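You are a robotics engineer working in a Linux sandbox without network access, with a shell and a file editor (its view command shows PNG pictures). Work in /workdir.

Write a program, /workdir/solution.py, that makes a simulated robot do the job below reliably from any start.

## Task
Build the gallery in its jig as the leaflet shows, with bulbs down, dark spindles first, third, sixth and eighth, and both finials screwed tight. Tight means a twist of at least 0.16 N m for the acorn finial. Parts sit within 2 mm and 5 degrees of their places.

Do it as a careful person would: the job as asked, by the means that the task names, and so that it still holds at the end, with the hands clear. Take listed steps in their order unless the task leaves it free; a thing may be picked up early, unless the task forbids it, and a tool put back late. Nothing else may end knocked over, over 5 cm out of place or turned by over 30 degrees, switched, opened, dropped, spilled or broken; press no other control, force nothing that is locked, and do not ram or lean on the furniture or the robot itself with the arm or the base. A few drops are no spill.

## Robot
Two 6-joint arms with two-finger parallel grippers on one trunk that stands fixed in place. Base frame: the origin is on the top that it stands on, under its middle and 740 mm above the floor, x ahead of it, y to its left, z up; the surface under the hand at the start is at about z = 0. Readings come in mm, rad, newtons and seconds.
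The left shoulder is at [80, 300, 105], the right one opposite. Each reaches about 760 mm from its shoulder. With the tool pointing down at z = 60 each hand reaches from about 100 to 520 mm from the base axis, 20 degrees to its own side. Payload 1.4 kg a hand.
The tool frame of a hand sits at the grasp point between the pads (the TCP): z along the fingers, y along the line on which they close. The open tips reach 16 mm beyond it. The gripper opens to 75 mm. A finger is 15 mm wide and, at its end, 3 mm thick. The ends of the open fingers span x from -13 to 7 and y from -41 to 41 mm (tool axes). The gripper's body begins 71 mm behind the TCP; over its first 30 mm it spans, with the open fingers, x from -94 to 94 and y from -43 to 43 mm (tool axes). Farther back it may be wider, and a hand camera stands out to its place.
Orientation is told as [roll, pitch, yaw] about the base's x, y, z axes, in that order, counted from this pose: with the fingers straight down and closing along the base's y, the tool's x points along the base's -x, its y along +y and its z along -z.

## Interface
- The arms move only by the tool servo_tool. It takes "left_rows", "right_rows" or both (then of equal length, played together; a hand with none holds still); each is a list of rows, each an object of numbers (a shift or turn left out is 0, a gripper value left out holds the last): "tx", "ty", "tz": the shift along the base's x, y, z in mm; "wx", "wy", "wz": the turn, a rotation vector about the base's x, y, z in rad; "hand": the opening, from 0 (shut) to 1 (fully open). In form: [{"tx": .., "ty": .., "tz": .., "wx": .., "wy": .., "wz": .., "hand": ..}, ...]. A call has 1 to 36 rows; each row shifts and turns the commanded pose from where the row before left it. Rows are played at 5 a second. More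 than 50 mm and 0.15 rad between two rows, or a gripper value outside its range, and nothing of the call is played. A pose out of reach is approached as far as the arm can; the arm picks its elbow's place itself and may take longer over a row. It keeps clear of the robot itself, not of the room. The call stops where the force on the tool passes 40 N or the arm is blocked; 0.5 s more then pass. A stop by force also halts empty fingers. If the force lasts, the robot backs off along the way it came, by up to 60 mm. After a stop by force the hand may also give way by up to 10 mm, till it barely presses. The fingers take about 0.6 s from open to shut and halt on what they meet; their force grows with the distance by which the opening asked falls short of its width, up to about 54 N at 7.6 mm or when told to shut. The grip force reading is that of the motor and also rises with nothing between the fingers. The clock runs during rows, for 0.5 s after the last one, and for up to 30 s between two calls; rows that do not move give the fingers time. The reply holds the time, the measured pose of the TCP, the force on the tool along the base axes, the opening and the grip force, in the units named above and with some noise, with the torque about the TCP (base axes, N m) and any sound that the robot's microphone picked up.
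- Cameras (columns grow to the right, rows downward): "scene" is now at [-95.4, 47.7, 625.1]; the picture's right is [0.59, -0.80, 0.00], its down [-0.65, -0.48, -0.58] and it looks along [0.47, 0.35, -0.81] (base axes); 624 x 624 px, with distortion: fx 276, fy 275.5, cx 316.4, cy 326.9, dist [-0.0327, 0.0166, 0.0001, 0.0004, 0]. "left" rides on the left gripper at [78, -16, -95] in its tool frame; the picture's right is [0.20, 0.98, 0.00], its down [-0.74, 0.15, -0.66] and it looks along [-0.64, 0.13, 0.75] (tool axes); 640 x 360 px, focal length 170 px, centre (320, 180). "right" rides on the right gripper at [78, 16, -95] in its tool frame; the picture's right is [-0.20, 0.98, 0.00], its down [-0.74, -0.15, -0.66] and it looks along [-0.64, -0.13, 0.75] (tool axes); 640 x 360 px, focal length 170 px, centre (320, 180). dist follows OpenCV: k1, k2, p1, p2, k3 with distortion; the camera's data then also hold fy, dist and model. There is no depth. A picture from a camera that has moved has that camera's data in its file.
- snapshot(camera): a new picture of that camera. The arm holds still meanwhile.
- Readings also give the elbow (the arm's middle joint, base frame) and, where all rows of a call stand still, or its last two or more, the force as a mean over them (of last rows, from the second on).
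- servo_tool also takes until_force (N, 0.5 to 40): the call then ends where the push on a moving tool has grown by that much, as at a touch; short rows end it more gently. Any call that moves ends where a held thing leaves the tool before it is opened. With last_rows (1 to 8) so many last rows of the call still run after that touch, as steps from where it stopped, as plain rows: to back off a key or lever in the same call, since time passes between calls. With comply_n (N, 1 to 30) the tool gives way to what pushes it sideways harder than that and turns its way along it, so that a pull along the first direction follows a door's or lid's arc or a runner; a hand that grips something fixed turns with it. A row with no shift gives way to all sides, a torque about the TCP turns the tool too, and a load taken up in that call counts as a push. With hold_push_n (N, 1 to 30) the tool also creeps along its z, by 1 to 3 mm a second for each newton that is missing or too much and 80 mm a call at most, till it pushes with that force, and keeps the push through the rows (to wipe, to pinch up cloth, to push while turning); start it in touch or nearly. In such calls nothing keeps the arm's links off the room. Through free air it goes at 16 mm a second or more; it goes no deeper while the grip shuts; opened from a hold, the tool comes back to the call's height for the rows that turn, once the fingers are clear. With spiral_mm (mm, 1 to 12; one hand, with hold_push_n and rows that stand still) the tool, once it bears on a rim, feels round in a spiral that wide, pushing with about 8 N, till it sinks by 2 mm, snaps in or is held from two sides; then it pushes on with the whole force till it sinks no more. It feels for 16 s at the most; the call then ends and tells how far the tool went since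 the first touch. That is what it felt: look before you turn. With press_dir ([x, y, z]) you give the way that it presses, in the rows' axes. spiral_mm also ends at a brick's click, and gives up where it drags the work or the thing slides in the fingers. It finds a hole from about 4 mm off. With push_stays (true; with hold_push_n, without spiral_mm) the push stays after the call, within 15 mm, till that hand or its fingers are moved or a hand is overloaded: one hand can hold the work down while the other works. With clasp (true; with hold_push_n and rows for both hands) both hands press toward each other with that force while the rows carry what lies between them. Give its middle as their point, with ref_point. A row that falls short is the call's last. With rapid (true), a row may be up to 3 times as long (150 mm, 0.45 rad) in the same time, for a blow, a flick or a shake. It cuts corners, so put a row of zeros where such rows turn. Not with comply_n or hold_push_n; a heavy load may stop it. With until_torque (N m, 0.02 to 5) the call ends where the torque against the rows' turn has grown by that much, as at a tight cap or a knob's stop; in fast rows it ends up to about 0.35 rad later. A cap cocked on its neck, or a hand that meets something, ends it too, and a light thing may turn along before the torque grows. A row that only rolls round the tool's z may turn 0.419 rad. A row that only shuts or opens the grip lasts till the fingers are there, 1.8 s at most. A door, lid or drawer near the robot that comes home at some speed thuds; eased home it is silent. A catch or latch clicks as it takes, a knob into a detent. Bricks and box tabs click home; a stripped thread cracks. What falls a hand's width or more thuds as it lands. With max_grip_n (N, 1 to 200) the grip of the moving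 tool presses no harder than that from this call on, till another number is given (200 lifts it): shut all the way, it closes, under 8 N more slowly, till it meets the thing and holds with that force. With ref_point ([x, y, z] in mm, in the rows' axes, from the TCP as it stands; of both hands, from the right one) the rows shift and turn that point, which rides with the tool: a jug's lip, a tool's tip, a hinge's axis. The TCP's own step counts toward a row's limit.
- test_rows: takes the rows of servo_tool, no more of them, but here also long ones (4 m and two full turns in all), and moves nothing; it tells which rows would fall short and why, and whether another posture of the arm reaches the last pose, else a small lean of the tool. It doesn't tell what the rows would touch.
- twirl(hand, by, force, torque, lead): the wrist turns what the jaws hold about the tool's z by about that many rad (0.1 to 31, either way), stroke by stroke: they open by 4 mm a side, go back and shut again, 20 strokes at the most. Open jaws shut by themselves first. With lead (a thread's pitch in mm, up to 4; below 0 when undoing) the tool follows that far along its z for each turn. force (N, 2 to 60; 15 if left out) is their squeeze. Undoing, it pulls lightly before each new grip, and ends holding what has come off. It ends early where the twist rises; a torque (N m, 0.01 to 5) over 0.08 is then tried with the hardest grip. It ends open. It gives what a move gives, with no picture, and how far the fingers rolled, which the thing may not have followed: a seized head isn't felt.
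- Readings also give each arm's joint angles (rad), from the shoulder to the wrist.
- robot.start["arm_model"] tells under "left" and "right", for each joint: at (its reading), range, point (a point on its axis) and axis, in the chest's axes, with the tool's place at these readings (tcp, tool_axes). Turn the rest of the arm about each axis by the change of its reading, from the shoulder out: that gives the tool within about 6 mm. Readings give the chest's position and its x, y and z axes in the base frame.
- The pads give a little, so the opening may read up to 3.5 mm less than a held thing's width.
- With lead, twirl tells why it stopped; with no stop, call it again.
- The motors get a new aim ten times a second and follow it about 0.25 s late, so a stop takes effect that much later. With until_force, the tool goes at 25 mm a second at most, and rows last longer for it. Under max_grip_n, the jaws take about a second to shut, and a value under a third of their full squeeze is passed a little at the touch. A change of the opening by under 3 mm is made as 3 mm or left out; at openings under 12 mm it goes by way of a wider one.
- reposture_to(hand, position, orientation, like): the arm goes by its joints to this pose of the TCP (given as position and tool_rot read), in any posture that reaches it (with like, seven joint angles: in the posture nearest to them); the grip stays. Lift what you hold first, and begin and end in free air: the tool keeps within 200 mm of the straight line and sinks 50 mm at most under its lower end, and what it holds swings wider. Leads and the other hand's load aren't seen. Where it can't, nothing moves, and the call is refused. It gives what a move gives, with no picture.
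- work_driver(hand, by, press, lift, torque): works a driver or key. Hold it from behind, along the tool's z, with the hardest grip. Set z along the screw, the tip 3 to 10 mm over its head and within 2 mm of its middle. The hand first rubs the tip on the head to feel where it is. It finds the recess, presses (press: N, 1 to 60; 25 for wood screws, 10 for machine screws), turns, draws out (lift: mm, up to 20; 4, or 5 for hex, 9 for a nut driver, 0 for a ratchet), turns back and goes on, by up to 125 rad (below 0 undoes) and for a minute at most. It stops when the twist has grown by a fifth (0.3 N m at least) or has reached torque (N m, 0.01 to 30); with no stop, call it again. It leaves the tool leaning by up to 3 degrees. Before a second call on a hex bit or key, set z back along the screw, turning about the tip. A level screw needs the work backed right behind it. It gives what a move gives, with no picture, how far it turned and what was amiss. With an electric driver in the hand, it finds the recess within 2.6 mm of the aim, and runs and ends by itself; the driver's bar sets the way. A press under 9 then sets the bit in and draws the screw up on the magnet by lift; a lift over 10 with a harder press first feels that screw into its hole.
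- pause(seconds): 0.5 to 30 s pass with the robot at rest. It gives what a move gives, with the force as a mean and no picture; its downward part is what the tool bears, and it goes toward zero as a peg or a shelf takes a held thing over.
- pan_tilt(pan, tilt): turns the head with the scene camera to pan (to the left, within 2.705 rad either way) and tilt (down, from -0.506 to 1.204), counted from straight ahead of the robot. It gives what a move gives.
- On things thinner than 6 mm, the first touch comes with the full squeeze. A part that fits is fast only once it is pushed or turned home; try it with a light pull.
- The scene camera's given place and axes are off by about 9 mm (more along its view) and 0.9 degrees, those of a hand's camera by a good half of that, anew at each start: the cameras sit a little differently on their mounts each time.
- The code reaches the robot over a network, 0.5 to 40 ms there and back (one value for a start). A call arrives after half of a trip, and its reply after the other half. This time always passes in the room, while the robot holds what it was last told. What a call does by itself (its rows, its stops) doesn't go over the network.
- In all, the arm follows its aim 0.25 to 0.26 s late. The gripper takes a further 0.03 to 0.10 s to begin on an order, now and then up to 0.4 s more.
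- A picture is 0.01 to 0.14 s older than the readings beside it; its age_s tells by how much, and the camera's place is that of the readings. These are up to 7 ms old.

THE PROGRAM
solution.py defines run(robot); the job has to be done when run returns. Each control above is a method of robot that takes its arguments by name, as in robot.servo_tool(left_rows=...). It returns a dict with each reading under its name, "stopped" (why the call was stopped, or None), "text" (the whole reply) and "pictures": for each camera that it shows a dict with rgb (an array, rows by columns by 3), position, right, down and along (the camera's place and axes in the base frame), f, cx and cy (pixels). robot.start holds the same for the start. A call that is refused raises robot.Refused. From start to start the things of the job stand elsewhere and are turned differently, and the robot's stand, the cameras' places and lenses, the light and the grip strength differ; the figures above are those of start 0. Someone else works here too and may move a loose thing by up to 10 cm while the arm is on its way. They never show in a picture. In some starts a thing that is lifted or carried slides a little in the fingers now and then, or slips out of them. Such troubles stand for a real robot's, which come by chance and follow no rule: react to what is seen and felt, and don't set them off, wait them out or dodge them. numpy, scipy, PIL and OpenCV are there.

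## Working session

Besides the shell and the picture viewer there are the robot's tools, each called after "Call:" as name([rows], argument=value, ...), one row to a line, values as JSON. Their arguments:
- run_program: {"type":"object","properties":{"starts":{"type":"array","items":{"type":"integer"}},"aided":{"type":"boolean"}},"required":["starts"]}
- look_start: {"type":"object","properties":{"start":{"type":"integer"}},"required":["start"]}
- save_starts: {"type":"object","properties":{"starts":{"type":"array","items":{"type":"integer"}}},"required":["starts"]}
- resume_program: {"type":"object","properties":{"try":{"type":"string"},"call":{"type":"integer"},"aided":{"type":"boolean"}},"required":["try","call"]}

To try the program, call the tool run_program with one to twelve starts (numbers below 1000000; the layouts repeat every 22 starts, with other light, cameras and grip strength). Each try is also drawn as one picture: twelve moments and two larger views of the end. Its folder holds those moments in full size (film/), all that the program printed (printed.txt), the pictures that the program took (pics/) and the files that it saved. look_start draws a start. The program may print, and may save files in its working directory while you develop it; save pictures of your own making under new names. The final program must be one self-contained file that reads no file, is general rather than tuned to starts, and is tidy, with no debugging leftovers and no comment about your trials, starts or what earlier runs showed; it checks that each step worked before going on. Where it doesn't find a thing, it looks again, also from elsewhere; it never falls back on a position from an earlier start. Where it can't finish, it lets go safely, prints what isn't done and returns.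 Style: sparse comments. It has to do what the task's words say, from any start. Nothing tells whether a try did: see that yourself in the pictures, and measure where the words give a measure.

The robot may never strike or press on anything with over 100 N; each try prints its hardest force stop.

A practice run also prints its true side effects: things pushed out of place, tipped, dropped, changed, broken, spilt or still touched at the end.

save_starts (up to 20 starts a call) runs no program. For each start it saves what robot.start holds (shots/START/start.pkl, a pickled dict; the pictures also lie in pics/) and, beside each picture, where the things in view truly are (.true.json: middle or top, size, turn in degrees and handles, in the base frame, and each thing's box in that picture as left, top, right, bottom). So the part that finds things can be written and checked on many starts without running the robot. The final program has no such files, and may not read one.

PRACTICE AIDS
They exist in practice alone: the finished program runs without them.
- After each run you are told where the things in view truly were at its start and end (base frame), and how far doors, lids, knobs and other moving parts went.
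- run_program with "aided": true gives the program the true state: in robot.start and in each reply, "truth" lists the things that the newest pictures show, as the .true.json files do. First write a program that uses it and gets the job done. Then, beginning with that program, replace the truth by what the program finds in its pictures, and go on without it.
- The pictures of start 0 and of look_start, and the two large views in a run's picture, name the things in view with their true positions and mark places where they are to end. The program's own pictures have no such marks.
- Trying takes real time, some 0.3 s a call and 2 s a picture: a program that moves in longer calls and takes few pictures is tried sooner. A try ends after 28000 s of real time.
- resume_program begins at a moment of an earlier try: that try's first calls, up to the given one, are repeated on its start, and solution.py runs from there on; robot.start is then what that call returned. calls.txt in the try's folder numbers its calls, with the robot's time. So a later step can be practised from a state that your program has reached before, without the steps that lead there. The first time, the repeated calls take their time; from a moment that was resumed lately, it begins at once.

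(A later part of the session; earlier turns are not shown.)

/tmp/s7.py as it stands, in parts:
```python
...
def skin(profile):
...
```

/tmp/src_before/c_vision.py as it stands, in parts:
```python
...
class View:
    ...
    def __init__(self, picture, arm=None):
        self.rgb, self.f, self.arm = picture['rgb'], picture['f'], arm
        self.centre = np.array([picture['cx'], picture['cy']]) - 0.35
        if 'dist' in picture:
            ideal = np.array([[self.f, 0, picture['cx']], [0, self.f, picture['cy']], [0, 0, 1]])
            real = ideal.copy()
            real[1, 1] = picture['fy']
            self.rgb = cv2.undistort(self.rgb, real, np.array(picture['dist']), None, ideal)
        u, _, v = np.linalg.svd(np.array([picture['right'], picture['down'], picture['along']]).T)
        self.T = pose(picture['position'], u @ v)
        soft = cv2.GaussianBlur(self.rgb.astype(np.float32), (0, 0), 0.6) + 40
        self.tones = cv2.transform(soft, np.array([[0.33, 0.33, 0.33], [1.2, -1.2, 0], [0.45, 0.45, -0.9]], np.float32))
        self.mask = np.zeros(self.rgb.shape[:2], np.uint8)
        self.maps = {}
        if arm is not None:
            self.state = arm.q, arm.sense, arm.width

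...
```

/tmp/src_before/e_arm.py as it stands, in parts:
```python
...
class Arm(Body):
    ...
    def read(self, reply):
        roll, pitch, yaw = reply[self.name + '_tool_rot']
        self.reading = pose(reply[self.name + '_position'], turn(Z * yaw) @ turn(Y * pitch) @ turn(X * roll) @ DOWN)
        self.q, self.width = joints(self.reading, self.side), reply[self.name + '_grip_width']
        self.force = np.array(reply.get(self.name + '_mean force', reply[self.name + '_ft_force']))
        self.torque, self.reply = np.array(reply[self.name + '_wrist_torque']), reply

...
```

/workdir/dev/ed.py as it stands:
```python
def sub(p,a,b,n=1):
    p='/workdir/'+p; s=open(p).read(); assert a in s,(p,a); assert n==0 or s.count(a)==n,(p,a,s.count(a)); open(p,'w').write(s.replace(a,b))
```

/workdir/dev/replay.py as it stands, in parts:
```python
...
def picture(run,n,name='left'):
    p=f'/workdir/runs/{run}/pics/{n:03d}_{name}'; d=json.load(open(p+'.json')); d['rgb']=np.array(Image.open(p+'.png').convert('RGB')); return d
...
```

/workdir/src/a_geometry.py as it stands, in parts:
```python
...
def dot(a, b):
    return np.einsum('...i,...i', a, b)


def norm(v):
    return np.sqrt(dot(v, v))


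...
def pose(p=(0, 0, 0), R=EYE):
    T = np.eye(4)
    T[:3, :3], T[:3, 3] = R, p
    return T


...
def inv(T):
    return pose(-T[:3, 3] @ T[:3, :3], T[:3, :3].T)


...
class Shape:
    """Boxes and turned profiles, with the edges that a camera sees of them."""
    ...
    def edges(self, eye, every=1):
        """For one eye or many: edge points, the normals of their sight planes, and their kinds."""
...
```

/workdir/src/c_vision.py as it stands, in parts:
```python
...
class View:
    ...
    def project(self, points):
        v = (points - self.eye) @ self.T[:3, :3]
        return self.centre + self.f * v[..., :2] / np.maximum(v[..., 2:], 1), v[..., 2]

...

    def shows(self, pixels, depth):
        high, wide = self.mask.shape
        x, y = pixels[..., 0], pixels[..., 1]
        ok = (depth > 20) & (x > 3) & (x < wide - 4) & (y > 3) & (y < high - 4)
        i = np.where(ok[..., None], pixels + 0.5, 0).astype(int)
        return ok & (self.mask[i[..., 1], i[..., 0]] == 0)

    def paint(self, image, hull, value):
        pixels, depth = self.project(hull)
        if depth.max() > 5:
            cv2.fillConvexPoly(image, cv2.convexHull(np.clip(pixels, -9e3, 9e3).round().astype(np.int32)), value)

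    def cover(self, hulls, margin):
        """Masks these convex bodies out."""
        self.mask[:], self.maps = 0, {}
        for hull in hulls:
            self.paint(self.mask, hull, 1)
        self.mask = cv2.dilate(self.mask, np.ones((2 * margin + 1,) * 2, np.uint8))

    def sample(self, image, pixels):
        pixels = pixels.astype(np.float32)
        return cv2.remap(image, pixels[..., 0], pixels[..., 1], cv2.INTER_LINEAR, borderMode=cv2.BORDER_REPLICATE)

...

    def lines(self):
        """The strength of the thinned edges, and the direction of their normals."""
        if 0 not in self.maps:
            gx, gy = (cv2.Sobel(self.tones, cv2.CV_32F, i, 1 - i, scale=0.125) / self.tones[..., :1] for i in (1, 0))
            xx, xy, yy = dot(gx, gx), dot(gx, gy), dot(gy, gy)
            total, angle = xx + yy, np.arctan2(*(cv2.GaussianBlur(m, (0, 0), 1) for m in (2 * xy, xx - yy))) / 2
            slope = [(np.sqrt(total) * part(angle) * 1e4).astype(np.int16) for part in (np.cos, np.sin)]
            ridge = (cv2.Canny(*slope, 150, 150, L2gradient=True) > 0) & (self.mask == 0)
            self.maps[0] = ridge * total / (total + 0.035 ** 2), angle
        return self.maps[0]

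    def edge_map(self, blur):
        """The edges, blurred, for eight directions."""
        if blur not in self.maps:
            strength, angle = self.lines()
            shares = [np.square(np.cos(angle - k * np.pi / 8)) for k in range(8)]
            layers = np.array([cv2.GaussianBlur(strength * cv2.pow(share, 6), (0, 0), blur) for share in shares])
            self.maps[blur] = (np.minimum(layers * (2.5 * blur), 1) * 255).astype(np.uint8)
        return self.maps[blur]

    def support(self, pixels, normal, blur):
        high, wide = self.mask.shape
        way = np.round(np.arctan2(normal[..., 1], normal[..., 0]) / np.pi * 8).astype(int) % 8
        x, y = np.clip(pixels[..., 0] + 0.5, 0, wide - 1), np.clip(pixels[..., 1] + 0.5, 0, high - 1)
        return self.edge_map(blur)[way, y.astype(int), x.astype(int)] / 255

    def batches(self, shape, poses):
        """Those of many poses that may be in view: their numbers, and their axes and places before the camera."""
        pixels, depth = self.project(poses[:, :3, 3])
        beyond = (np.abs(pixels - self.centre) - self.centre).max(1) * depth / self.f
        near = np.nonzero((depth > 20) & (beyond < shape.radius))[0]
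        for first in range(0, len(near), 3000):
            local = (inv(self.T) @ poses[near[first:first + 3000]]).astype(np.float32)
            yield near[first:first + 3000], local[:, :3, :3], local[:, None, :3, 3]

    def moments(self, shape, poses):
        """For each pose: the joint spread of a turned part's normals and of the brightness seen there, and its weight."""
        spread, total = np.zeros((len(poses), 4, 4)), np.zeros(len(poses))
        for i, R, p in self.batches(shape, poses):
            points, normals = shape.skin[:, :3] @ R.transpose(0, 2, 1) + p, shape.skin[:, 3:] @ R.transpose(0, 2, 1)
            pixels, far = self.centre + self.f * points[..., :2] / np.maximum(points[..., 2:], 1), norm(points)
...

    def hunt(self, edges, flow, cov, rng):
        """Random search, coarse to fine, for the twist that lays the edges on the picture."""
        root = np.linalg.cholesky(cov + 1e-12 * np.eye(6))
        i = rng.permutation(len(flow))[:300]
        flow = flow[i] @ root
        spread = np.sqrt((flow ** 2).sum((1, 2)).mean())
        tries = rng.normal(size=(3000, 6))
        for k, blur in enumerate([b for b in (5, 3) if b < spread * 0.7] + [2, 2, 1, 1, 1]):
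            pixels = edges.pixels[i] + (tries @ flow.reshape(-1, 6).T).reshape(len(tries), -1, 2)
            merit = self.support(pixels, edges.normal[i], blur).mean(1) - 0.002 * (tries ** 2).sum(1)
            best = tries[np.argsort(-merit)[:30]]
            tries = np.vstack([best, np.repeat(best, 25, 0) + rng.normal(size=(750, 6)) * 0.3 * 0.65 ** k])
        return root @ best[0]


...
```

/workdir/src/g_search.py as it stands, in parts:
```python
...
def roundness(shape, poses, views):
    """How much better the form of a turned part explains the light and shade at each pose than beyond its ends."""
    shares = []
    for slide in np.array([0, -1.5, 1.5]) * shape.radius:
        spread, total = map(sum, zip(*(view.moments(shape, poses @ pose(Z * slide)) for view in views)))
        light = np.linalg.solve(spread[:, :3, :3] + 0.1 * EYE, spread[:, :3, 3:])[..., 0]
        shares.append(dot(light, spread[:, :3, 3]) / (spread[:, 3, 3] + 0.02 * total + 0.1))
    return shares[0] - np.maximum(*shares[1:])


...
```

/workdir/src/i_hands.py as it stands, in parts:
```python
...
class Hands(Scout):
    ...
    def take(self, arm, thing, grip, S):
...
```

```bash
cd /workdir && cat /tmp/s9.py; ls -la /tmp/set | head -20; cat dev/sv.py; cat dev/mkset.py; cat dev/build.py
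```

```text
exec(open('/workdir/dev/sv.py').read())
for run in sys.argv[1:]:
    J,views,ref=case(run); far=[v for v in views if v.tag!='close']; near=around(get(J,'board')[0].middle,300); print(run,len(far)); print=lambda *a,**k:None
    for t in (*J.finials,*J.posts):
        t0=time.time(); s=J.pick_out(t,far,near)
        if t.T is None: _print('  ',t.kind,'none'); continue
        d=min(norm(carry(T,t.shape.middle)-t.middle) for T in ref[t.kind]); best=sorted(s,key=lambda v:norm(v.eye-t.middle))[:3]
        _print('  ',t.kind,'lean %3.0f off %3.0f rating %.2f nearest %.2f round %.2f %.0fs'%(np.degrees(lean(t.T)),d,rating(s.values()),rating(sorted(s[v] for v in best)[-2:]),roundness(t.shape,t.T[None],best)[0],time.time()-t0),flush=True)
    sp=get(J,'spindle'); 
    for v in far: J.world.review(v,sp)
    _print('   spindles',roundness(SHAPES['spindle'],np.array([t.T for t in sp]),far)); print=_print
total 98224
drwxr-xr-x  2 agent agent    4096 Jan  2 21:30 .
drwxrwxrwt 20 root  root     4096 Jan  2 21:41 ..
-rw-r--r--  1 agent agent   12871 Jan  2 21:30 029_start46.cand
-rw-r--r--  1 agent agent 8668859 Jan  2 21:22 029_start46.pk
-rw-r--r--  1 agent agent   10337 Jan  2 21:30 029_start51.cand
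-rw-r--r--  1 agent agent 8690194 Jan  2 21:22 029_start51.pk
-rw-r--r--  1 agent agent   11061 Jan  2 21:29 030_start45.cand
-rw-r--r--  1 agent agent 7994029 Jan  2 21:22 030_start45.pk
-rw-r--r--  1 agent agent    9613 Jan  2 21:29 030_start48.cand
-rw-r--r--  1 agent agent 8884192 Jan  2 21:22 030_start48.pk
-rw-r--r--  1 agent agent   10156 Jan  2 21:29 033_start54.cand
-rw-r--r--  1 agent agent 8375842 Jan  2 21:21 033_start54.pk
-rw-r--r--  1 agent agent   10880 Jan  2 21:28 034_start62.cand
-rw-r--r--  1 agent agent 8320930 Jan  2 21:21 034_start62.pk
-rw-r--r--  1 agent agent    9251 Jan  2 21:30 036_start106.cand
-rw-r--r--  1 agent agent 8867610 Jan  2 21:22 036_start106.pk
-rw-r--r--  1 agent agent   13052 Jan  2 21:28 037_start111.cand
-rw-r--r--  1 agent agent 9308040 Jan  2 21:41 037_start111.pk
-rw-r--r--  1 agent agent   10337 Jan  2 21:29 037_start112.cand
"""offline survey: rebuilds the sweep's views of a run, with the large things placed"""
exec(open('/workdir/dev/replay.py').read())
_ns={}; exec(open('/workdir/dev/mock.py').read().split("class Mock")[0],_ns); layout=_ns['layout']
DUMP[0]=False
def hand_view(run,n,arm,Q):
    p=picture(run,n,arm.name); row=Q[(Q[:,0]<=n)&(Q[:,1]==arm.side)][-1]
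    arm.q=row[8:14].copy(); arm.sense=row[20:26].copy(); return p
def numbers(run,name='left'): return sorted(int(os.path.basename(f).split('_')[0]) for f in glob.glob(f'/workdir/runs/{run}/pics/*_{name}.png'))[1:]
def prepared(run,extra=0):
    """state at the first close look, and the sweep's views (and the next few close ones)"""
    J,v=state(run,1); Q=np.loadtxt(f'/workdir/runs/{run}/q.txt'); arm=J.arms[0]; keep=arm.q,arm.sense,arm.width; views=[]
    scene=min(int(os.path.basename(f).split('_')[0]) for f in glob.glob(f'/workdir/runs/{run}/pics/*_scene.png') if not os.path.basename(f).startswith('000_'))
    ns=numbers(run); first=[n for n in ns if n<scene]
    for k,n in enumerate(first+[n for n in ns if n>scene][:extra]):
        p=picture(run,n); C=View(p).T; arm.q=joints(C@inv(arm.mount),1); arm.width=SURVEY['left'][k][-1] if k<len(first)==10 else 75
        i=np.argmin(np.abs(Q[:,8:14]-arm.q).max(1)+9*(Q[:,1]<0)); arm.q=Q[i,8:14].copy(); arm.sense=Q[i,20:26].copy()
        views.append(View(p,arm))
    arm.q,arm.sense,arm.width=keep
    return J,views
def truths(run,word):
    out=[]
    for t in layout(int(run.split('start')[1])):
        if word in t['name'] and all(norm(np.array(t['centre'])-o)>15 for o in out): out.append(np.array(t['centre']))
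    return out
def strip(views,kind,T,k=3,h=50,most=7):
    ims=[]; sh=SHAPES[kind]
    for v in views:
        px,d=v.project(carry(T,sh.middle))
        if v.shows(px,d):
            x,y=px.astype(int); cut=lambda im:cv2.resize(np.pad(im,((h,h),(h,h),(0,0)))[y:y+2*h,x:x+2*h],None,fx=k,fy=k,interpolation=cv2.INTER_CUBIC)
            a=cut(v.rgb); b=cut(np.repeat((v.lines()[0]*200).astype(np.uint8)[...,None],3,2)); e=Edges.of(v,sh,T,[])
            for q,kk in zip(e.pixels,e.kind): cv2.circle(b,tuple(((q-[x-h,y-h]+.5)*k).astype(int)),2,(0,255,255) if kk==0 else (255,0,255),-1)
            ims.append(np.vstack([a[::-1,::-1],b[::-1,::-1]]))
    ims=ims[-most:]
    return np.hstack(ims+[np.zeros((4*h*k,2*h*k,3),np.uint8)]*(most-len(ims)))
def case(run):
    u=Up(open(f'/tmp/set/{run}.pk','rb')); u.spy=Spy(NoRobot()); J,pack,ref=u.load(); views=[]; arm=J.arms[0]
    for png,f,c,T,st,tag,n in pack:
        v=View(dict(rgb=cv2.imdecode(png,1),f=f,cx=c[0]+.35,cy=c[1]+.35,position=T[:3,3],right=T[:3,0],down=T[:3,1],along=T[:3,2]),arm); v.state=st; v.tag=tag; v.n=n; views.append(v)
    return J,views,ref
def masked(J,views):
    for v in views: J.world.review(v,[]); mask_known(v,J.known())
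"""rebuilds survey views of runs from their pictures alone -> /tmp/set/<run>.pk"""
exec(open('/workdir/dev/sv.py').read())
os.makedirs('/tmp/set',exist_ok=True)
_ns2=dict(globals()); exec(open('/workdir/dev/mock.py').read().split("if __name__")[0],_ns2)
def rebuild(run):
    st=int(run.split('start')[1]); lay=st%22; m=_ns2['Mock'](lay); J=Builder(Spy(m)); arm=J.arms[0]; w=J.world
    log=open(f'/workdir/runs/{run}/log.txt').read(); import re
    end=re.search(r'CHECKPOINT survey call (\d+)',log); end=int(end[1]) if end else 999
    scene=min(int(os.path.basename(f).split('_')[0]) for f in glob.glob(f'/workdir/runs/{run}/pics/*_scene.png') if not os.path.basename(f).startswith('000_'))
    ns=numbers(run); first=[n for n in ns if n<scene]
    calls=[l.split() for l in open(f'/workdir/runs/{run}/calls.txt')]
    lying=[p for p in truths(run,'post') if p[2]<20]
    views=[]; qf=f'/workdir/runs/{run}/q.txt'; Q=np.loadtxt(qf) if os.path.exists(qf) and os.path.getsize(qf) else None
    snaps=[int(c[0]) for c in calls if c[-1]=='snapshot']; allpics=sorted(int(os.path.basename(f).split('_')[0]) for f in glob.glob(f'/workdir/runs/{run}/pics/*.png') if '/000_' not in f)
    for k,n in enumerate(ns):
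        if snaps[allpics.index(n)]>end: break
        p=picture(run,n); C=View(p).T; tool=C@inv(arm.mount)
        close=n>scene and lying and min(norm(np.cross(lying[0]-tool[:3,3],tool[:3,2])),99)<45 and norm(lying[0]-tool[:3,3])<230
        other=n>scene and not close and (len(views)<len(first)+3 and n<scene+12 or '111' in run and norm(C[:3,3]-lying[0])<400 and n<80)
        if n>scene and not (close or other): continue
        arm.q=joints(tool,1); arm.width=SURVEY['left'][k][-1] if k<len(first)==10 else 75; arm.sense=np.zeros(6)
        if Q is not None:
            i=np.argmin(np.abs(Q[:,8:14]-arm.q).max(1)+9*(Q[:,1]<0)); arm.sense=Q[i,20:26].copy()
        v=View(p,arm); v.tag='sweep' if n<scene else 'close' if close else 'other'; v.n=n; views.append(v)
    M=_ns2['mock_job'](lay); shift=np.zeros(3); made=[]
    for kind in ('jig','stand','foot rail','top rail','board','leaflet'):
        o=get(M,kind)
        if not o: continue
        t=next((x for x in w.owners if isinstance(x,Thing) and x.kind==kind),None) or J.new(kind)
        w.put(t,shifted(o[0].T,shift),doubt(12 if kind=='jig' else 25 if kind=='leaflet' else 4,.2,.001,.02))
        for v in views: w.review(v,J.known()+[None])
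        if kind=='jig': shift=(t.T[:3,3]-o[0].T[:3,3])*[1,1,0]
    if not get(J,'board'):
        J.pick_out(J.new('board'),views,on_table)
    for s in rack(get(J,'stand')[0]): w.put(J.new('spindle'),s.T,doubt(.7,.3,.02,1e-4),on=s.on)
    for v in views: w.review(v,J.known())
    shift=(J.top.T[:3,3]-M.top.T[:3,3])*[1,1,0]
    ref={k:[shifted(t.T,shift) for t in get(M,k)] for k in ('post','finial')}
    pack=[(cv2.imencode('.png',v.rgb)[1],v.f,v.centre,v.T,v.state,v.tag,v.n) for v in views]
    J.robot=Spy(NoRobot())
    with open(f'/tmp/set/{run}.pk','wb') as f: Pk(f).dump((J,pack,ref))
    print(run,shift.round(1),[v.tag[0] for v in views].count('c'),[t.kind for t in J.known() if t.kind!='spindle'],flush=True)
for run in sys.argv[1:]:
    try: rebuild(run)
    except Exception as e:
        import traceback; print(run,traceback.format_exc()[-400:])
import sys,glob,os
def source(extra=()):
    return ''.join(open(f).read() for f in sorted(glob.glob('/workdir/src/[a-y]_*.py'))+list(extra))
if __name__=='__main__':
    open('/workdir/solution.py','w').write(source(['/workdir/dev/'+f for f in sys.argv[1:]]).rstrip()+'\n')
```

```bash
cd /workdir && cat src/j_builder.py src/e_arm.py
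```

```text
# ---------------------------------------------------------------- the job

DARK_PLACES = (0, 2, 5, 7)
THREAD, PITCH, TIGHT = 6.4, 1.0, 0.28
NOTCH, SKIM = 0.15, 2.5


class Step:
    """A seat and the parts that may go there. part is the one that sits there."""

    def __init__(self, name, parts, seat):
        self.name, self.parts, self.seat, self.part = name, parts, seat, None


class Builder(Hands):
    """Builds the gallery in the leaflet's order."""

    def __init__(self, robot):
        super().__init__(robot)
        self.jig, self.foot, self.top = (self.new(kind) for kind in ('jig', 'foot rail', 'top rail'))
        self.posts, self.finials = ([self.new(kind) for _ in RODS] for kind in ('post', 'finial'))
        self.dark, self.pale, foot, rim = [], [], self.foot, FOOT_HIGH + POST_HIGH
        self.stages = [
            [Step('foot rail', [foot], Seat(self.jig, flat(0, 0, JIG_TOP), 9, RODS))],
            [Step(f'spindle {k + 1}', self.dark if k in DARK_PLACES else self.pale, Seat(foot, flat(x, 0, FOOT_HIGH - TENON), TENON))
             for k, x in enumerate(HOLES)],
            [Step(f'end post {k + 1}', self.posts, Seat(foot, flat(x, 0, FOOT_HIGH), ROD_HIGH - FOOT_HIGH)) for k, x in enumerate(RODS)],
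            [Step('top rail', [self.top], Seat(foot, flat(0, 0, rim), ROD_HIGH - rim, RODS))],
            [Step(f'finial {k + 1}', self.finials, Seat(self.top, flat(x, 0, TOP_HIGH), ROD_HIGH - rim - TOP_HIGH))
             for k, x in enumerate(RODS)]]
        self.steps = sum(self.stages, [])

    def survey(self):
        world, (left, right) = self.world, self.arms
        for arm in self.arms:
            arm.follow([raised(arm.q, arm.side, 40)])
        right.follow([joints(stance(right.side, *PARK['right']), right.side)])
        views, left.ready, stand = self.sweep(left), True, self.new('stand')
        self.find_from_above([self.jig, stand])
        sights = [world.review(view, self.known() + [None]) for view in views]
        for thing in (self.jig, stand):
            if rating(seen[thing] for seen in sights if thing in seen) < SEEN and not self.find(left, thing, views):
                self.locate(thing)
        spindles = [self.new('spindle') for _ in RACK_HOLES]
        for spindle, seat in zip(spindles, rack(stand)):
            world.put(spindle, seat.T, doubt(0.7, 0.3, 0.02, 1e-4), on=stand)
            spindle.sunk = seat.entry
        for view in views:
            world.review(view, spindles)
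        sorted_out = self.sort_by_shade(spindles, views)
        self.find(left, self.new('leaflet'), views)
        if not self.find(left, self.foot, views):
            self.locate(self.foot)
        board = self.new('board')
        for thing in (self.top, board, *self.finials, *self.posts):
            thing.last_seen = (self.foot if board.T is None else board).middle
            if not self.find(self.active, thing, views, around(thing.last_seen, 300)) and thing is not board:
                self.locate(thing)
        if not sorted_out and not self.sort_by_shade(spindles, self.peek(self.active, stand.middle, (-0.8, 0, 0.8), 170)):
            raise Trouble('dark and pale spindles cannot be told apart')

    def sort_by_shade(self, spindles, views):
        """Returns whether the views tell the dark spindles from the pale ones."""
        light = np.array([tone(views, carry(spindle.T, Z * 55))[0] for spindle in spindles])
        order, count = np.argsort(light), len(DARK_PLACES)
        self.dark[:], self.pale[:] = [spindles[k] for k in order[:count]], [spindles[k] for k in order[count:]]
        return light.min() > 0 and light[order[count]] > 1.2 * light[order[count - 1]]

    def stroke_for(self, finial, seat):
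        """Arm, grip, and the first and last azimuth of the longest clockwise stroke that can be made on a finial."""
        best = (0,)
        for arm, grip in product(self.arms, GRIPS['finial'][:len(STEEP)]):
            room, first, before = self.room(arm, finial), None, None
            for angle in np.arange(3 * np.pi, -np.pi, -NOTCH):
                H = seat.T @ flat(0, 0, SKIM, angle) @ grip.T
                q, up = arm.aim(H), arm.aim(shifted(H, Z * 10))
                if (min(leeway(q), leeway(up)) < 0.07 or q[2] < 0.7 or room.hand_clearance(H, arm.side, grip.width + WIDE) < 1
                        or arm_room(room, q, arm.side) < 1):
                    first = None
                    continue
                first, before = angle if first is None or np.abs(q - before).max() > 0.5 else first, q
                merit = (first - angle - 0.3) / (1 + grip.cost + (arm is not self.active))
                if merit > best[0]:
                    best = merit, arm, grip, first, angle
        if len(best) == 1:
            raise Trouble('the finial is out of reach for screwing')
        return best[1:]

    def screw(self, finial, seat):
        """Turns a finial down stroke by stroke, until the twist has grown by TIGHT over that of the free thread."""
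        arm, grip, first, last = self.stroke_for(finial, seat)
        self.use(arm)

        def at(angle, lift=0.0, back=0.0):
            H = seat.T @ flat(0, 0, SKIM + lift, angle) @ grip.T @ pose(Z * -back / np.cos(grip.tilt))
            return arm.eased(H, H[:3, 3])

        def swing_to(start, end, lift):
            angles = np.linspace(start, end, int(abs(end - start) / 0.142) + 2)[1:]
            if not arm.play([chain(arm.aim(at(angle, lift)), arm.side)[0] for angle in angles]):
                raise Trouble('the arm was stopped while screwing')
            return end

        rise, ajar = rise_over(finial, at(first)), grip.width + WIDE - 2
        self.travel(arm, at(first, back=rise), ajar)
        self.confirm(arm, finial)
        arm.go(at(first, 3), step=8)
        self.look(arm)
        angle, height, free, excess, tight = first, np.clip(seat.misfit(finial)[1], 0, THREAD), [], [0.0], False
        try:
            while height > -3 * PITCH and not tight:
                arm.settle(at(first))
                arm.grip(0)
                if not grip.feels(arm.width):
                    raise Trouble('the fingers have missed the finial')
                twists, lift, excess = [], -0.5, [min(excess[-1], TIGHT / 2)]
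                while angle > last + 0.03 and not tight:
                    step = min(1.4 if height > 2 else np.interp(excess[-1], (0.06, 0.08, 0.25), (0.28, 0.12, 0.07)), angle - last)
                    angle, drop = swing_to(angle, angle - step, lift), step / 2 / np.pi * PITCH
                    finial.T = shifted(finial.T, -Z * np.clip(seat.misfit(finial)[1], 0, drop))
                    height, lift = height - drop, np.clip(lift + 0.08 * (arm.force[2] - 2), -1.5, 2)
                    twist = arm.torque[2] + np.cross(arm.tool[:3, 3] - seat.T[:3, 3], arm.force)[2] / 1000
                    usual = [m for a, m in free if abs(a - angle) < 0.3] or [m for _, m in free] or [0.1]
                    twists.append((angle, twist))
                    excess.append(twist - np.median(usual))
                    tight = np.mean(excess[-2:]) > TIGHT
                free += twists if height > 1 or excess[-1] < 0.07 else []
                if not tight:
                    arm.grip(ajar)
                    angle = swing_to(angle, first, 3)
                    if not self.glance(arm, self.jig):
                        raise Trouble('the gallery has shifted')
        finally:
            arm.grip(ajar)
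            arm.go(at(angle, back=rise), step=10)
            self.world.loosen(self.jig, doubt(1, 0, 0, 0.005))
            self.world.loosen(finial, doubt(0.2, 1 if tight else 4, 0.005, 0))
        self.look(arm)
        return tight and (height < 1.5 or self.verify(arm, finial) and seat.holds(finial))

    def fasten(self, finial, seat):
        perch = Seat(seat.on, seat.local @ pose(Z * THREAD), seat.entry - THREAD)
        for _ in range(5):
            self.world.loosen(seat.on, doubt(0.7, 0.2, 0.002, 0.004))
            if finial.on is not seat.on:
                self.install(finial, perch)
            try:
                if self.screw(finial, seat):
                    return
            except Trouble as trouble:
                print(f'Trying again: {trouble}.')
        raise Trouble('a finial does not get tight')

    def complete(self, stage):
        """Takes the steps of a stage that are still open, from the jig's far end to its near end."""
        along = self.jig.T[:3, 0] * np.sign(self.jig.T[:3, 0] @ (self.jig.middle - base_of(1)))
        for step in sorted(stage, key=lambda step: -step.seat.T[:3, 3] @ along):
            if step.part is None:
                spare = [part for part in step.parts if all(part is not other.part for other in stage)]
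                part = min(spare, key=lambda t: np.inf if t.T is None else norm(t.middle - base_of(self.active.side)))
                (self.fasten if part.kind == 'finial' else self.install)(part, step.seat)
                step.part = part

    def inspect(self):
        """Looks the gallery over, and opens again the steps whose part is not in its seat on the foot rail."""
        arm, sighted = self.active, set()
        for x, aside in ((-70, -0.7), (0, 0), (70, 0.7)):
            self.peek(arm, carry(self.foot.T, (x, 0, 50)), [aside], 150)
            sighted |= {thing for thing in self.known() if thing.match > SEEN}
        for step in self.steps[1:]:
            part = step.part
            if part and not (part in sighted and step.seat.holds(part) or self.verify(arm, part) and step.seat.holds(part)):
                step.part = None

    def build(self):
        """What the top rail will close in is inspected before that goes on."""
        for stages in (self.stages[:3], self.stages):
            for stage in stages:
                self.complete(stage)
            self.inspect()

    def withdraw(self):
        """Puts down what is still held, and takes the hand away."""
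        arm = self.active
        for _ in range(2):
            if arm.held is not None:
                with suppress(Trouble):
                    self.set_down(arm)
        with suppress(Trouble):
            if arm.held is not None:
                arm.go(shifted(arm.tool, -Z * arm.tool[2, 3]), step=10, until_force=6)
                arm.held = None
                arm.grip(arm.width + AJAR)
        with suppress(Trouble):
            if not self.try_travel(arm, stance(arm.side, *PARK[arm.name])):
                arm.follow([raised(joints(arm.sent, arm.side), arm.side, 60)])


# ---------------------------------------------------------------- moving an arm

ALLOWANCE = np.array([4, 4, 4, 0.02, 0.02, 0.025])
GRAIN = np.repeat([10, 10000], 3)  # the robot's steps to a mm and to a rad


class Trouble(Exception):
    """A step did not work."""


def glide(start, goal, step):
    """Poses on the straight way from start to goal."""
    twist = gap(start, goal)
    count = int(max(norm(twist[:3]) / step, norm(twist[3:]) / min(0.146, step / 150))) + 1
    return [nudged(start, twist * (k + 1) / count) for k in range(count)]


class Arm(Body):
    """One arm. Poses given to it are true ones; it sends the readings that lead there."""

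    def __init__(self, robot, world, name):
        super().__init__(1 if name == 'left' else -1)
        self.robot, self.world, self.name, self.held, self.hold = robot, world, name, None, None
        world.enlist(self, self.prior())
        self.read(robot.start)
        self.mount = inv(self.reading) @ View(robot.start['pictures'][name]).T
        self.sent, self.allowance, self.ready = self.reading, np.zeros(6), False

    def read(self, reply):
        roll, pitch, yaw = reply[self.name + '_tool_rot']
        self.reading = pose(reply[self.name + '_position'], turn(Z * yaw) @ turn(Y * pitch) @ turn(X * roll) @ DOWN)
        self.q, self.width = joints(self.reading, self.side), reply[self.name + '_grip_width']
        self.force = np.array(reply.get(self.name + '_mean force', reply[self.name + '_ft_force']))
        self.torque, self.reply = np.array(reply[self.name + '_wrist_torque']), reply

    def hulls(self):
        return [on_finger(part, sign, self.width) for part in (FINGER_TIP, FINGER_ROOT) for sign in (-1, 1)] + [PALM]

    def play(self, poses, width=None, **options):
        """Plays poses of the readings' frame as rows. Returns whether all of them were played."""
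        poses = [T for start, goal in zip([self.sent, *poses], poses) for T in glide(start, goal, 48)]
        for first in range(0, len(poses), 36):
            rows, moved, last, sense = [], 0.0, self.sent, self.sense
            for T in poses[first:first + 36]:
                q = joints(T, self.side)
                if leeway(q) < -0.08:
                    raise Trouble('a pose is out of reach')
                if leeway(q) < 0.01:
                    q = np.clip(q, LOW + 0.01, HIGH - 0.01)
                    T = chain(q, self.side)[0]
                twist = np.round(gap(last, T) * GRAIN) / GRAIN
                rows.append(dict(zip(('tx', 'ty', 'tz', 'wx', 'wy', 'wz'), twist.tolist())))
                if width is not None:
                    rows[-1]['hand'] = float(min(width / FULL_OPEN, 1))
                step = q - joints(last, self.side)
                last, sense, moved = nudged(last, twist), np.clip(sense + step / 0.004, -1, 1), moved + np.abs(step).max()
            try:
                reply = self.robot.servo_tool(**{self.name + '_rows': rows}, **options)
            except self.robot.Refused as refusal:
                raise Trouble(f'a move was refused ({refusal})')
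            self.read(reply)
            self.sent, self.sense = last, sense
            self.world.fade(self, 0.99 * np.exp(-moved / 0.5))
            stopped = reply['stopped'] or 'out of reach' in reply['text']
            if stopped:
                self.sent = self.reading
            if self.held is not None and self.width < 4:
                thing, self.held = self.held, None
                thing.lose()
                raise Trouble(f'the {thing.kind} has slipped out of the fingers')
            if stopped:
                return False
        return True

    def go(self, T, step=15, **options):
        return self.play(glide(self.sent, chain(self.aim(T), self.side)[0], step), **options)

    def follow(self, postures, pace=1.0, **options):
        """Moves through these postures, easing in and out."""
        ends = [joints(self.sent, self.side), *postures]
        path = np.vstack([np.linspace(a, b, 12, endpoint=False) for a, b in zip(ends, postures)] + [ends[-1]])
        probe = [chain(q, self.side)[0] for q in path]
        steps = np.array([gap(a, b) for a, b in zip(probe, probe[1:])])
        rows = np.r_[0, np.cumsum(np.maximum(norm(steps[:, :3]) / 44, norm(steps[:, 3:]) / 0.135) / pace + 1e-9)]
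        k = np.arange(int(rows[-1]) + 3)
        done = np.cumsum(np.minimum(np.minimum(k + 1, len(k) - k) / 3, 1))
        return self.play([chain([np.interp(s, rows, angles) for angles in path.T], self.side)[0]
                          for s in done * rows[-1] / done[-1]], **options)

    def eased(self, T, pivot):
        """T, leaning outward about the pivot as far as the wrist needs at that height."""
        for _ in range(5):
            T = about(pivot, np.cross(outward(T, self.side), Z) * max(0, self.aim(T)[3] - HIGH[3] + 0.035)) @ T
        return T

    def steer(self, T, **options):
        """Goes to T with the allowance for the joints' friction, and learns that anew."""
        ok = self.go(nudged(T, self.allowance), **options)
        miss = gap(self.tool, T)
        self.allowance = np.clip(self.allowance + 0.6 * miss, -ALLOWANCE, ALLOWANCE)
        return miss if ok else None

    def settle(self, T):
        for _ in range(3):
            miss = self.steer(T)
            if miss is None or norm(miss[:3]) < 0.9:
                break

    def grip(self, width):
        self.play([self.sent] * (3 if width else 5), width)

    def relax(self):
        """In free air: takes up an offset between the poses sent and those reached."""
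        self.allowance = np.zeros(6)
        if (np.abs(gap(self.sent, self.reading)) > ALLOWANCE).any():
            self.sent = self.reading

    def snapshot(self):
        return View(self.robot.snapshot(camera=self.name)['pictures'][self.name], self)

    def balls(self):
        """Centres and radii of balls that cover the whole arm."""
        T, points, axes = chain(self.q, self.side)
        centres, radii = arm_balls(points, axes, self.side)
        upper, hand = np.linspace(points[1], points[2], 5), carry(T, [(0, 0, -20), (-45, 0, -90), (45, 0, -90), (-44, 0, -150)])
        return np.vstack([centres, upper, hand]), np.r_[radii, [50] * 9]
```

```bash
cd /workdir && rm -rf /tmp/src_b38 && cp -r src /tmp/src_b38 && grep -n "\.mask\|\.shows(\|\.rgb\|\.tones\|\.light\|\.maps\|\.support(\|edge_map" src/*.py dev/*.py | cut -c1-170; cat dev/ed.py; cat dev/replay.py | head -30
```

```text
src/c_vision.py:7:        self.rgb, self.f, self.arm = picture['rgb'], picture['f'], arm
src/c_vision.py:13:            self.rgb = cv2.undistort(self.rgb, real, np.array(picture['dist']), None, ideal)
src/c_vision.py:16:        soft = cv2.GaussianBlur(self.rgb.astype(np.float32), (0, 0), 0.6) + 40
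src/c_vision.py:17:        self.tones = cv2.transform(soft, np.array([[0.33, 0.33, 0.33], [1.2, -1.2, 0], [0.45, 0.45, -0.9]], np.float32))
src/c_vision.py:18:        self.light = np.log((soft[..., 1] + 2 * soft[..., 2]) / 3 - 15)  # on wood, red is the first to burn out
src/c_vision.py:19:        self.mask, self.maps = np.zeros(self.rgb.shape[:2], np.uint8), {}
src/c_vision.py:37:        high, wide = self.mask.shape
src/c_vision.py:41:        return ok & (self.mask[i[..., 1], i[..., 0]] == 0)
src/c_vision.py:50:        self.mask[:], self.maps = 0, {}
src/c_vision.py:52:            self.paint(self.mask, hull, 1)
src/c_vision.py:53:        self.mask = cv2.dilate(self.mask, np.ones((2 * margin + 1,) * 2, np.uint8))
src/c_vision.py:71:        profile = sum(self.sample(self.tones, across + a * normal[..., ::-1] * [1, -1]) for a in (-0.8, 0, 0.8)) / 3
src/c_vision.py:84:        if 0 not in self.maps:
src/c_vision.py:85:            gx, gy = (cv2.Sobel(self.tones, cv2.CV_32F, i, 1 - i, scale=0.125) / self.tones[..., :1] for i in (1, 0))
src/c_vision.py:89:            ridge = (cv2.Canny(*slope, 150, 150, L2gradient=True) > 0) & (self.mask == 0)
src/c_vision.py:90:            self.maps[0] = ridge * total / (total + 0.035 ** 2), angle
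src/c_vision.py:91:        return self.maps[0]
src/c_vision.py:93:    def edge_map(self, blur):
src/c_vision.py:95:        if blur not in self.maps:
src/c_vision.py:99:            self.maps[blur] = (np.minimum(layers * (2.5 * blur), 1) * 255).astype(np.uint8)
src/c_vision.py:100:        return self.maps[blur]
src/c_vision.py:103:        high, wide = self.mask.shape
src/c_vision.py:106:        return self.edge_map(blur)[way, y.astype(int), x.astype(int)] / 255
src/c_vision.py:124:            weight = self.shows(pixels, points[..., 2]) * (facing > 0.2) * facing * np.minimum(200 / far, 1.5) ** 2
src/c_vision.py:125:            values = np.dstack([shape.skin[:, 3:] + 0 * normals, self.sample(self.light, pixels)])
src/c_vision.py:138:            weight = self.shows(pixels, points[..., 2]) * Shape.WEIGHT[kind]
src/c_vision.py:139:            out[:, i] = dot(weight, self.support(pixels, normal, blur)), weight.sum(1)
src/c_vision.py:151:            merit = self.support(pixels, edges.normal[i], blur).mean(1) - 0.002 * (tries ** 2).sum(1)
src/c_vision.py:176:        ok = view.shows(*view.project(points)) & (kind != Shape.UNSEEN)
src/g_search.py:45:    known = np.zeros_like(view.mask)
src/g_search.py:53:    view.mask, view.maps = view.mask | known, {}
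src/g_search.py:58:    tones = [view.sample(view.tones, view.project(point)[0][None, None])[0, 0]
src/g_search.py:59:             for view in views if view.shows(*view.project(point))]
src/g_search.py:81:        shown = view.shows(pixels, depth)
src/g_search.py:83:        got, seen = got + shown * np.sort(view.edge_map(5)[:, row, column], 0)[:5].mean(0), seen + shown
dev/col.py:6:    for v,T,m in zip(left,Ts,masks): v.T=T; v.mask=np.unpackbits(m).reshape(360,640)
dev/col.py:13:            if v.shows(p,dp): got.append(v.sample(v.tones,p[None,None])[0,0])
dev/cover.py:12:    ok=v.shows(*v.project(P)); d=norm(P-v.eye); good=ok*np.clip(350/d,0,1)**2; tot=tot+good; ims.append(good)
dev/det4.py:21:        Ts=[v.T for v in left]; masks=[np.packbits(v.mask) for v in left]
dev/det5.py:9:        for v,T,m in zip(left,Ts,masks): v.T=T; v.mask=np.unpackbits(m).reshape(360,640); mask_known(v,things)
dev/det6.py:6:        if len(out)<n and v.shows(p,d):
dev/det6.py:7:            x,y=p.astype(int); im=np.pad(v.rgb,((h,h),(h,h),(0,0)))[y:y+2*h,x:x+2*h]; im=cv2.resize(im,None,fx=k,fy=k,interpolation=cv2.INTER_CUBIC)
dev/det6.py:20:        for v,T,m in zip(left,Ts,masks): v.T=T; v.mask=np.unpackbits(m).reshape(360,640); mask_known(v,things)
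dev/devlib.py:4:    im=view.rgb.copy(); im[view.mask>0]=(im[view.mask>0]*.6).astype(np.uint8)+np.uint8([0,0,40]); im=cv2.resize(im,None,fx=k,fy=k,interpolation=cv2.INTER_
dev/exp11.py:12:    pickle.dump([(v.rgb,v.state) for v in views],open('views.pkl','wb'))
dev/exp_base.py:38:        with open('st%03d.pk'%(NL[0]+1),'wb') as f: Pk(f).dump((s.robot.n,(s,cv2.imencode('.png',v.rgb)[1],v.f,v.centre,v.T,v.arm,v.state)))
dev/fing0.py:45:        E=edge_maps(v,bl); U=u+(D@J.reshape(-1,6).T).reshape(len(D),-1,2)+.5; sc=E[b,np.clip(U[...,1],0,359).astype(int),U[...,0].astype(int)].mean(1)-.00
dev/fing0.py:63:    v=views[i]; k,s,w,_=pics[i]; P,T=pts(V,w,s,v.c[1]); u,_=v.project(P); z=zoom(v.rgb,(180,130,470,300),3,.7)
dev/geo0.py:47:        v=(X-c0)@C.T; u=view.pp+view.f*v[:,:2]/np.maximum(v[:,2:],5); cv2.fillConvexPoly(view.mask,cv2.convexHull(u.astype(np.int32)),1)
dev/geo0.py:48:    view.mask=cv2.dilate(view.mask,np.ones((21,21),np.uint8))
dev/leaf.py:5:    T=flat(*c,0,np.radians(t['yaw'])); im=cv2.resize(v.rgb,None,fx=2,fy=2,interpolation=cv2.INTER_CUBIC)
dev/mkset.py:39:    pack=[(cv2.imencode('.png',v.rgb)[1],v.f,v.centre,v.T,v.state,v.tag,v.n) for v in views]
dev/sv.py:29:        if v.shows(px,d):
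dev/sv.py:31:            a=cut(v.rgb); b=cut(np.repeat((v.lines()[0]*200).astype(np.uint8)[...,None],3,2)); e=Edges.of(v,sh,T,[])
dev/vis0.py:67:        s.rgb=rgb; s.R=Ro.from_matrix(np.array([pic['right'],pic['down'],pic['along']]).T).as_matrix(); s.c=np.array(pic['position'],float)
dev/vis0.py:69:        s.img=cv2.transform(x,np.array([[.33,.33,.33],[1.2,-1.2,0],[.45,.45,-.9]],np.float32)); s.mask=np.zeros(rgb.shape[:2],np.uint8)
dev/vis0.py:73:        h,w=s.mask.shape; ok=(z>20)&(u[...,0]>m)&(u[...,0]<w-1-m)&(u[...,1]>m)&(u[...,1]<h-1-m)
dev/vis0.py:74:        i=np.where(ok[...,None],u+.5,0).astype(int); return ok&(s.mask[i[...,1],i[...,0]]==0)
dev/vis0.py:98:def edge_maps(view,blur):
dev/vis0.py:102:        c,d=np.cos(a),np.sin(a); e=(s*((c*c*xx+2*c*d*xy+d*d*yy)/tot)**4*(view.mask==0)).astype(np.float32)
dev/vis0.py:110:    h,w=view.mask.shape; L=np.linalg.cholesky(cov); Ci=np.linalg.inv(cov); D=rng.normal(size=(4000,6))@L.T
dev/vis0.py:112:        E=edge_maps(view,bl); U=u+(D@J.reshape(-1,6).T).reshape(len(D),-1,2)+.5
dev/vis0.py:127:    P,u,n,K,O,_=outline(view,things); im=view.rgb.copy(); im[view.mask>0]//=2; im=cv2.resize(im,None,fx=k,fy=k,interpolation=cv2.INTER_CUBIC)
def sub(p,a,b,n=1):
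    p='/workdir/'+p; s=open(p).read(); assert a in s,(p,a); assert n==0 or s.count(a)==n,(p,a,s.count(a)); open(p,'w').write(s.replace(a,b))
import sys,json,glob,os; sys.path.insert(0,'/workdir/dev'); os.makedirs('/tmp/rp',exist_ok=True)
import build; _cwd=os.getcwd(); os.chdir('/tmp/rp'); exec(build.source(['/workdir/dev/devlib.py','/workdir/dev/exp_base.py'])); os.chdir(_cwd)
print=_print
from PIL import Image
class NoRobot:
    start={}; Refused=Exception
def load(path): return restore(NoRobot(),path)
def picture(run,n,name='left'):
    p=f'/workdir/runs/{run}/pics/{n:03d}_{name}'; d=json.load(open(p+'.json')); d['rgb']=np.array(Image.open(p+'.png').convert('RGB')); return d
def state(run,k):
    u=Up(open(f'/workdir/runs/{run}/st{k:03d}.pk','rb')); u.spy=Spy(NoRobot()); n,(J,png,f,c,T,arm,st)=u.load()
    v=View(dict(rgb=cv2.imdecode(png,1),f=f,cx=c[0]+.35,cy=c[1]+.35,position=T[:3,3],right=T[:3,0],down=T[:3,1],along=T[:3,2]),arm)
    return J,v
def mocked(J):
    exec(open('/workdir/dev/mock.py').read().split("if __name__")[0],globals()); mockify(); m=Mock(0)
    for a in J.arms: m.T[a.name]=a.sent; m.w[a.name]=a.width; a.read(m.reply())
    J.robot._r=m; globals()['save']=lambda *a:None; return m
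def explain():
    global route
    _r=route
    def route(arm,room,goal,widths,load):
        r=_r(arm,room,goal,widths,load)
        if r is None:
            for nm,q in (('start',joints(arm.sent,arm.side)),('goal',goal)):
                for lift in (0,25,30,35,40):
                    q=raised(q,arm.side,lift) if lift else q; T=arm.true(q)[0]; _,p,ax=chain(q,arm.side)
                    print(nm,q,T[:3,3],np.array([room.hand_clearance(T,arm.side,max(widths),50),room.clearance(*arm_balls(p,ax,arm.side),50),elbow_room(T,p,arm.side),room.clearance(carry(T,load[0]),0,50) if load else 0]))
            raise SystemExit
        return r
```

```bash
cd /workdir && cat > /tmp/e1.py <<'EOF'
exec(open('/workdir/dev/ed.py').read())
P='src/c_vision.py'
sub(P,"""        self.rgb, self.f, self.arm = picture['rgb'], picture['f'], arm
        self.centre = np.array([picture['cx'], picture['cy']]) - 0.35
""","""        self.rgb, self.f, self.arm = picture['rgb'], float(picture['f']), arm
        self.centre = np.float32([picture['cx'], picture['cy']]) - 0.35
""")
sub(P,"""        self.mask, self.maps = np.zeros(self.rgb.shape[:2], np.uint8), {}
        if arm""","""        self.mask = np.zeros(self.rgb.shape[:2], np.uint8)
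        self.cover([], 0)
        if arm""")
sub(P,"""    def shows(self, pixels, depth):
        high, wide = self.mask.shape
        x, y = pixels[..., 0], pixels[..., 1]
        ok = (depth > 20) & (x > 3) & (x < wide - 4) & (y > 3) & (y < high - 4)
        i = np.where(ok[..., None], pixels + 0.5, 0).astype(int)
        return ok & (self.mask[i[..., 1], i[..., 0]] == 0)
""","""    def index(self, pixels):
        high, wide = self.mask.shape
        x, y = np.clip(pixels[..., 0] + 0.5, 0, wide - 1), np.clip(pixels[..., 1] + 0.5, 0, high - 1)
        return y.astype(np.int32) * wide + x.astype(np.int32)

    def shows(self, pixels, depth):
        return (depth > 20) & (self.mask.take(self.index(pixels)) == 0)
""")
sub(P,'''        """Masks these convex bodies out."""
        self.mask[:], self.maps = 0, {}
        for hull in hulls:
            self.paint(self.mask, hull, 1)
        self.mask = cv2.dilate(self.mask, np.ones((2 * margin + 1,) * 2, np.uint8))
''','''        """Masks out these convex bodies and the picture's border."""
        mask, self.maps = np.zeros_like(self.mask), {}
        for hull in hulls:
            self.paint(mask, hull, 1)
        mask = cv2.dilate(mask, np.ones((2 * margin + 1,) * 2, np.uint8))
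        self.mask = np.pad(mask[4:-4, 4:-4], 4, constant_values=1)
''')
s=open('/workdir/'+P).read()
a=s.index("    def lines(self):"); b=s.index("    def hunt(self")
new='''    def lines(self):
        """The strength of the thinned edges, and the direction of their normals."""
        gx, gy = (cv2.Sobel(self.tones, cv2.CV_32F, i, 1 - i, scale=0.125) / self.tones[..., :1] for i in (1, 0))
        xx, xy, yy = (cv2.transform(m, np.ones((1, 3))) for m in (gx * gx, gx * gy, gy * gy))
        total, angle = xx + yy, np.arctan2(*(cv2.GaussianBlur(m, (0, 0), 1) for m in (2 * xy, xx - yy))) / 2
        slope = [(np.sqrt(total) * part(angle) * 1e4).astype(np.int16) for part in (np.cos, np.sin)]
        ridge = (cv2.Canny(*slope, 150, 150, L2gradient=True) > 0) & (self.mask == 0)
        return ridge * total / (total + 0.035 ** 2), angle

    def edge_map(self, blur):
        """The edges, blurred, for eight directions. Only the last map is kept."""
        if blur not in self.maps:
            strength, angle = self.lines()
            shares = (strength * cv2.pow(np.square(np.cos(angle - k * np.pi / 8)), 6) for k in range(8))
            self.maps = {blur: np.array([cv2.convertScaleAbs(cv2.GaussianBlur(share, (0, 0), blur), alpha=640 * blur)
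                                         for share in shares]).reshape(8, -1)}
        return self.maps[blur]

    def support(self, pixels, normal, blur):
        way = (np.arctan2(normal[..., 1], normal[..., 0]) * (8 / np.pi) + 8.5).astype(np.int32) & 7
        return self.edge_map(blur).take(way * self.mask.size + self.index(pixels)) / np.float32(255)

    def batches(self, shape, poses):
        """Those of many poses that may be in view: their numbers, axes and places before the camera, and the eye in them."""
        pixels, depth = self.project(poses[:, :3, 3])
        beyond = (np.abs(pixels - self.centre) - self.centre).max(1) * depth / self.f
        near = np.nonzero((depth > 20) & (beyond < shape.radius))[0]
        for first in range(0, len(near), 500):
            local = np.float32(inv(self.T) @ poses[near[first:first + 500]])
            R, p = local[:, :3, :3], local[:, :3, 3:]
            yield near[first:first + 500], R, p, -(p * R).sum(1)

    def cast(self, R, p, points):
        """The pixels of a shape's points for a batch of poses, and which of them are in view."""
        v = (R @ points.swapaxes(-1, -2) + p).swapaxes(1, 2)
        pixels = v[..., :2] * (self.f / np.maximum(v[..., 2:], 1)) + self.centre
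        return pixels, self.shows(pixels, v[..., 2])

    def moments(self, shape, poses):
        """For each pose: weighted sums of the products of 1, a turned part's normals and the brightness seen there."""
        sums, points, normals = np.zeros((len(poses), 5, 5)), shape.skin[:, :3], shape.skin[:, 3:]
        terms = np.insert(normals, 0, 1, axis=1)
        products = (terms[:, None] * terms[..., None]).reshape(-1, 16)
        for i, R, p, eye in self.batches(shape, poses):
            (pixels, shown), far = self.cast(R, p, points), norm(eye - np.float32(shape.middle))[:, None]
            facing, light = (eye @ normals.T - dot(points, normals)) / far, self.sample(self.light, pixels)
            weight = (shown & (facing > 0.2)) * facing * np.minimum(200 / far, 1.5) ** 2
            sums[i, :4, :4] = (weight @ products).reshape(-1, 4, 4)
            sums[i, :4, 4], sums[i, 4, 4] = weight * light @ terms, dot(weight * light, light)
        return sums

    def merit(self, shape, poses, blur, every):
        """The support for a shape's edges at each of many poses, and the weight of the edges in view."""
        out = np.zeros((2, len(poses)))
        for i, R, p, eye in self.batches(shape, poses):
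            points, normal, kind = shape.edges(eye, every)
            pixels, shown = self.cast(R, p, points)
            weight = shown * Shape.WEIGHT.take(kind)
            out[:, i] = dot(weight, self.support(pixels, (R @ normal.swapaxes(1, 2)).swapaxes(1, 2), blur)), weight.sum(1)
        return out * every / shape.count * np.minimum(300 / norm(poses[:, :3, 3] - self.eye), 1.5)

'''
open('/workdir/'+P,'w').write(s[:a]+new+s[b:])
sub(P,"""        pixels = pixels.astype(np.float32)
        return cv2.remap(image, pixels[..., 0], pixels[..., 1], cv2""","""        return cv2.remap(image, np.float32(pixels[..., 0]), np.float32(pixels[..., 1]), cv2""")
sub(P,"""    def cast(self""","""    def cast(self""")
P='src/g_search.py'
sub(P,"""        spread, total = map(sum, zip(*(view.moments(shape, poses @ pose(Z * slide)) for view in views)))
        light""","""        slid, spread, total = poses @ pose(Z * slide), 0, 0
        for view in views:
            sums = view.moments(shape, slid)
            means, weight = sums[:, 0, 1:], sums[:, 0, 0]
            spread = spread + sums[:, 1:, 1:] - means[:, None] * means[..., None] / (weight[:, None, None] + 1e-6)
            total = total + weight
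        light""")
sub(P,"""        shown = view.shows(pixels, depth)
        column, row = np.where(shown, pixels.T + 0.5, 0).astype(int)
        got, seen = got + shown * np.sort(view.edge_map(5)[:, row, column], 0)[:5].mean(0), seen + shown""",
"""        shown = view.shows(pixels, depth)
        got, seen = got + shown * np.sort(view.edge_map(5)[:, view.index(pixels)], 0)[:5].mean(0), seen + shown""")
EOF
python /tmp/e1.py && python /tmp/m1.py 037_start111 2>&1 | cut -c1-150 | head -24
```

```text
base 59 58
views 19 163 163 uint8 float32
PICK post [274. 747.  39.] axis [ 0.   -0.01  1.  ] lean 0 rating 0.73 95 70 69 63 73 75 20.1s
pick 20.101178676 219 227
         1113607 function calls (1112995 primitive calls) in 14.776 seconds

   Ordered by: internal time
   List reduced from 613 to 18 due to restriction <18>

   ncalls  tottime  percall  cumtime  percall filename:lineno(function)
     1602    3.048    0.002    6.398    0.004 <string>:154(edges)
    17817    1.982    0.000    1.982    0.000 {built-in method numpy._core._multiarray_umath.c_einsum}
     3396    1.441    0.000    2.201    0.001 <string>:481(cast)
     1190    0.662    0.001    0.662    0.001 {GaussianBlur}
     2303    0.650    0.000    0.650    0.000 {remap}
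     4233    0.526    0.000    1.374    0.000 <string>:23(unit)
     7189    0.522    0.000    0.522    0.000 {method 'take' of 'numpy.ndarray' objects}
      456    0.478    0.001    2.797    0.006 <string>:487(moments)
     5764    0.381    0.000    0.647    0.000 <string>:402(index)
      171    0.370    0.002    9.092    0.053 <string>:500(merit)
    10230    0.301    0.000    0.301    0.000 {method 'reduce' of 'numpy.ufunc' objects}
     4023    0.224    0.000    0.619    0.000 <string>:471(batches)
     1582    0.219    0.000    1.912    0.001 <string>:467(support)
```

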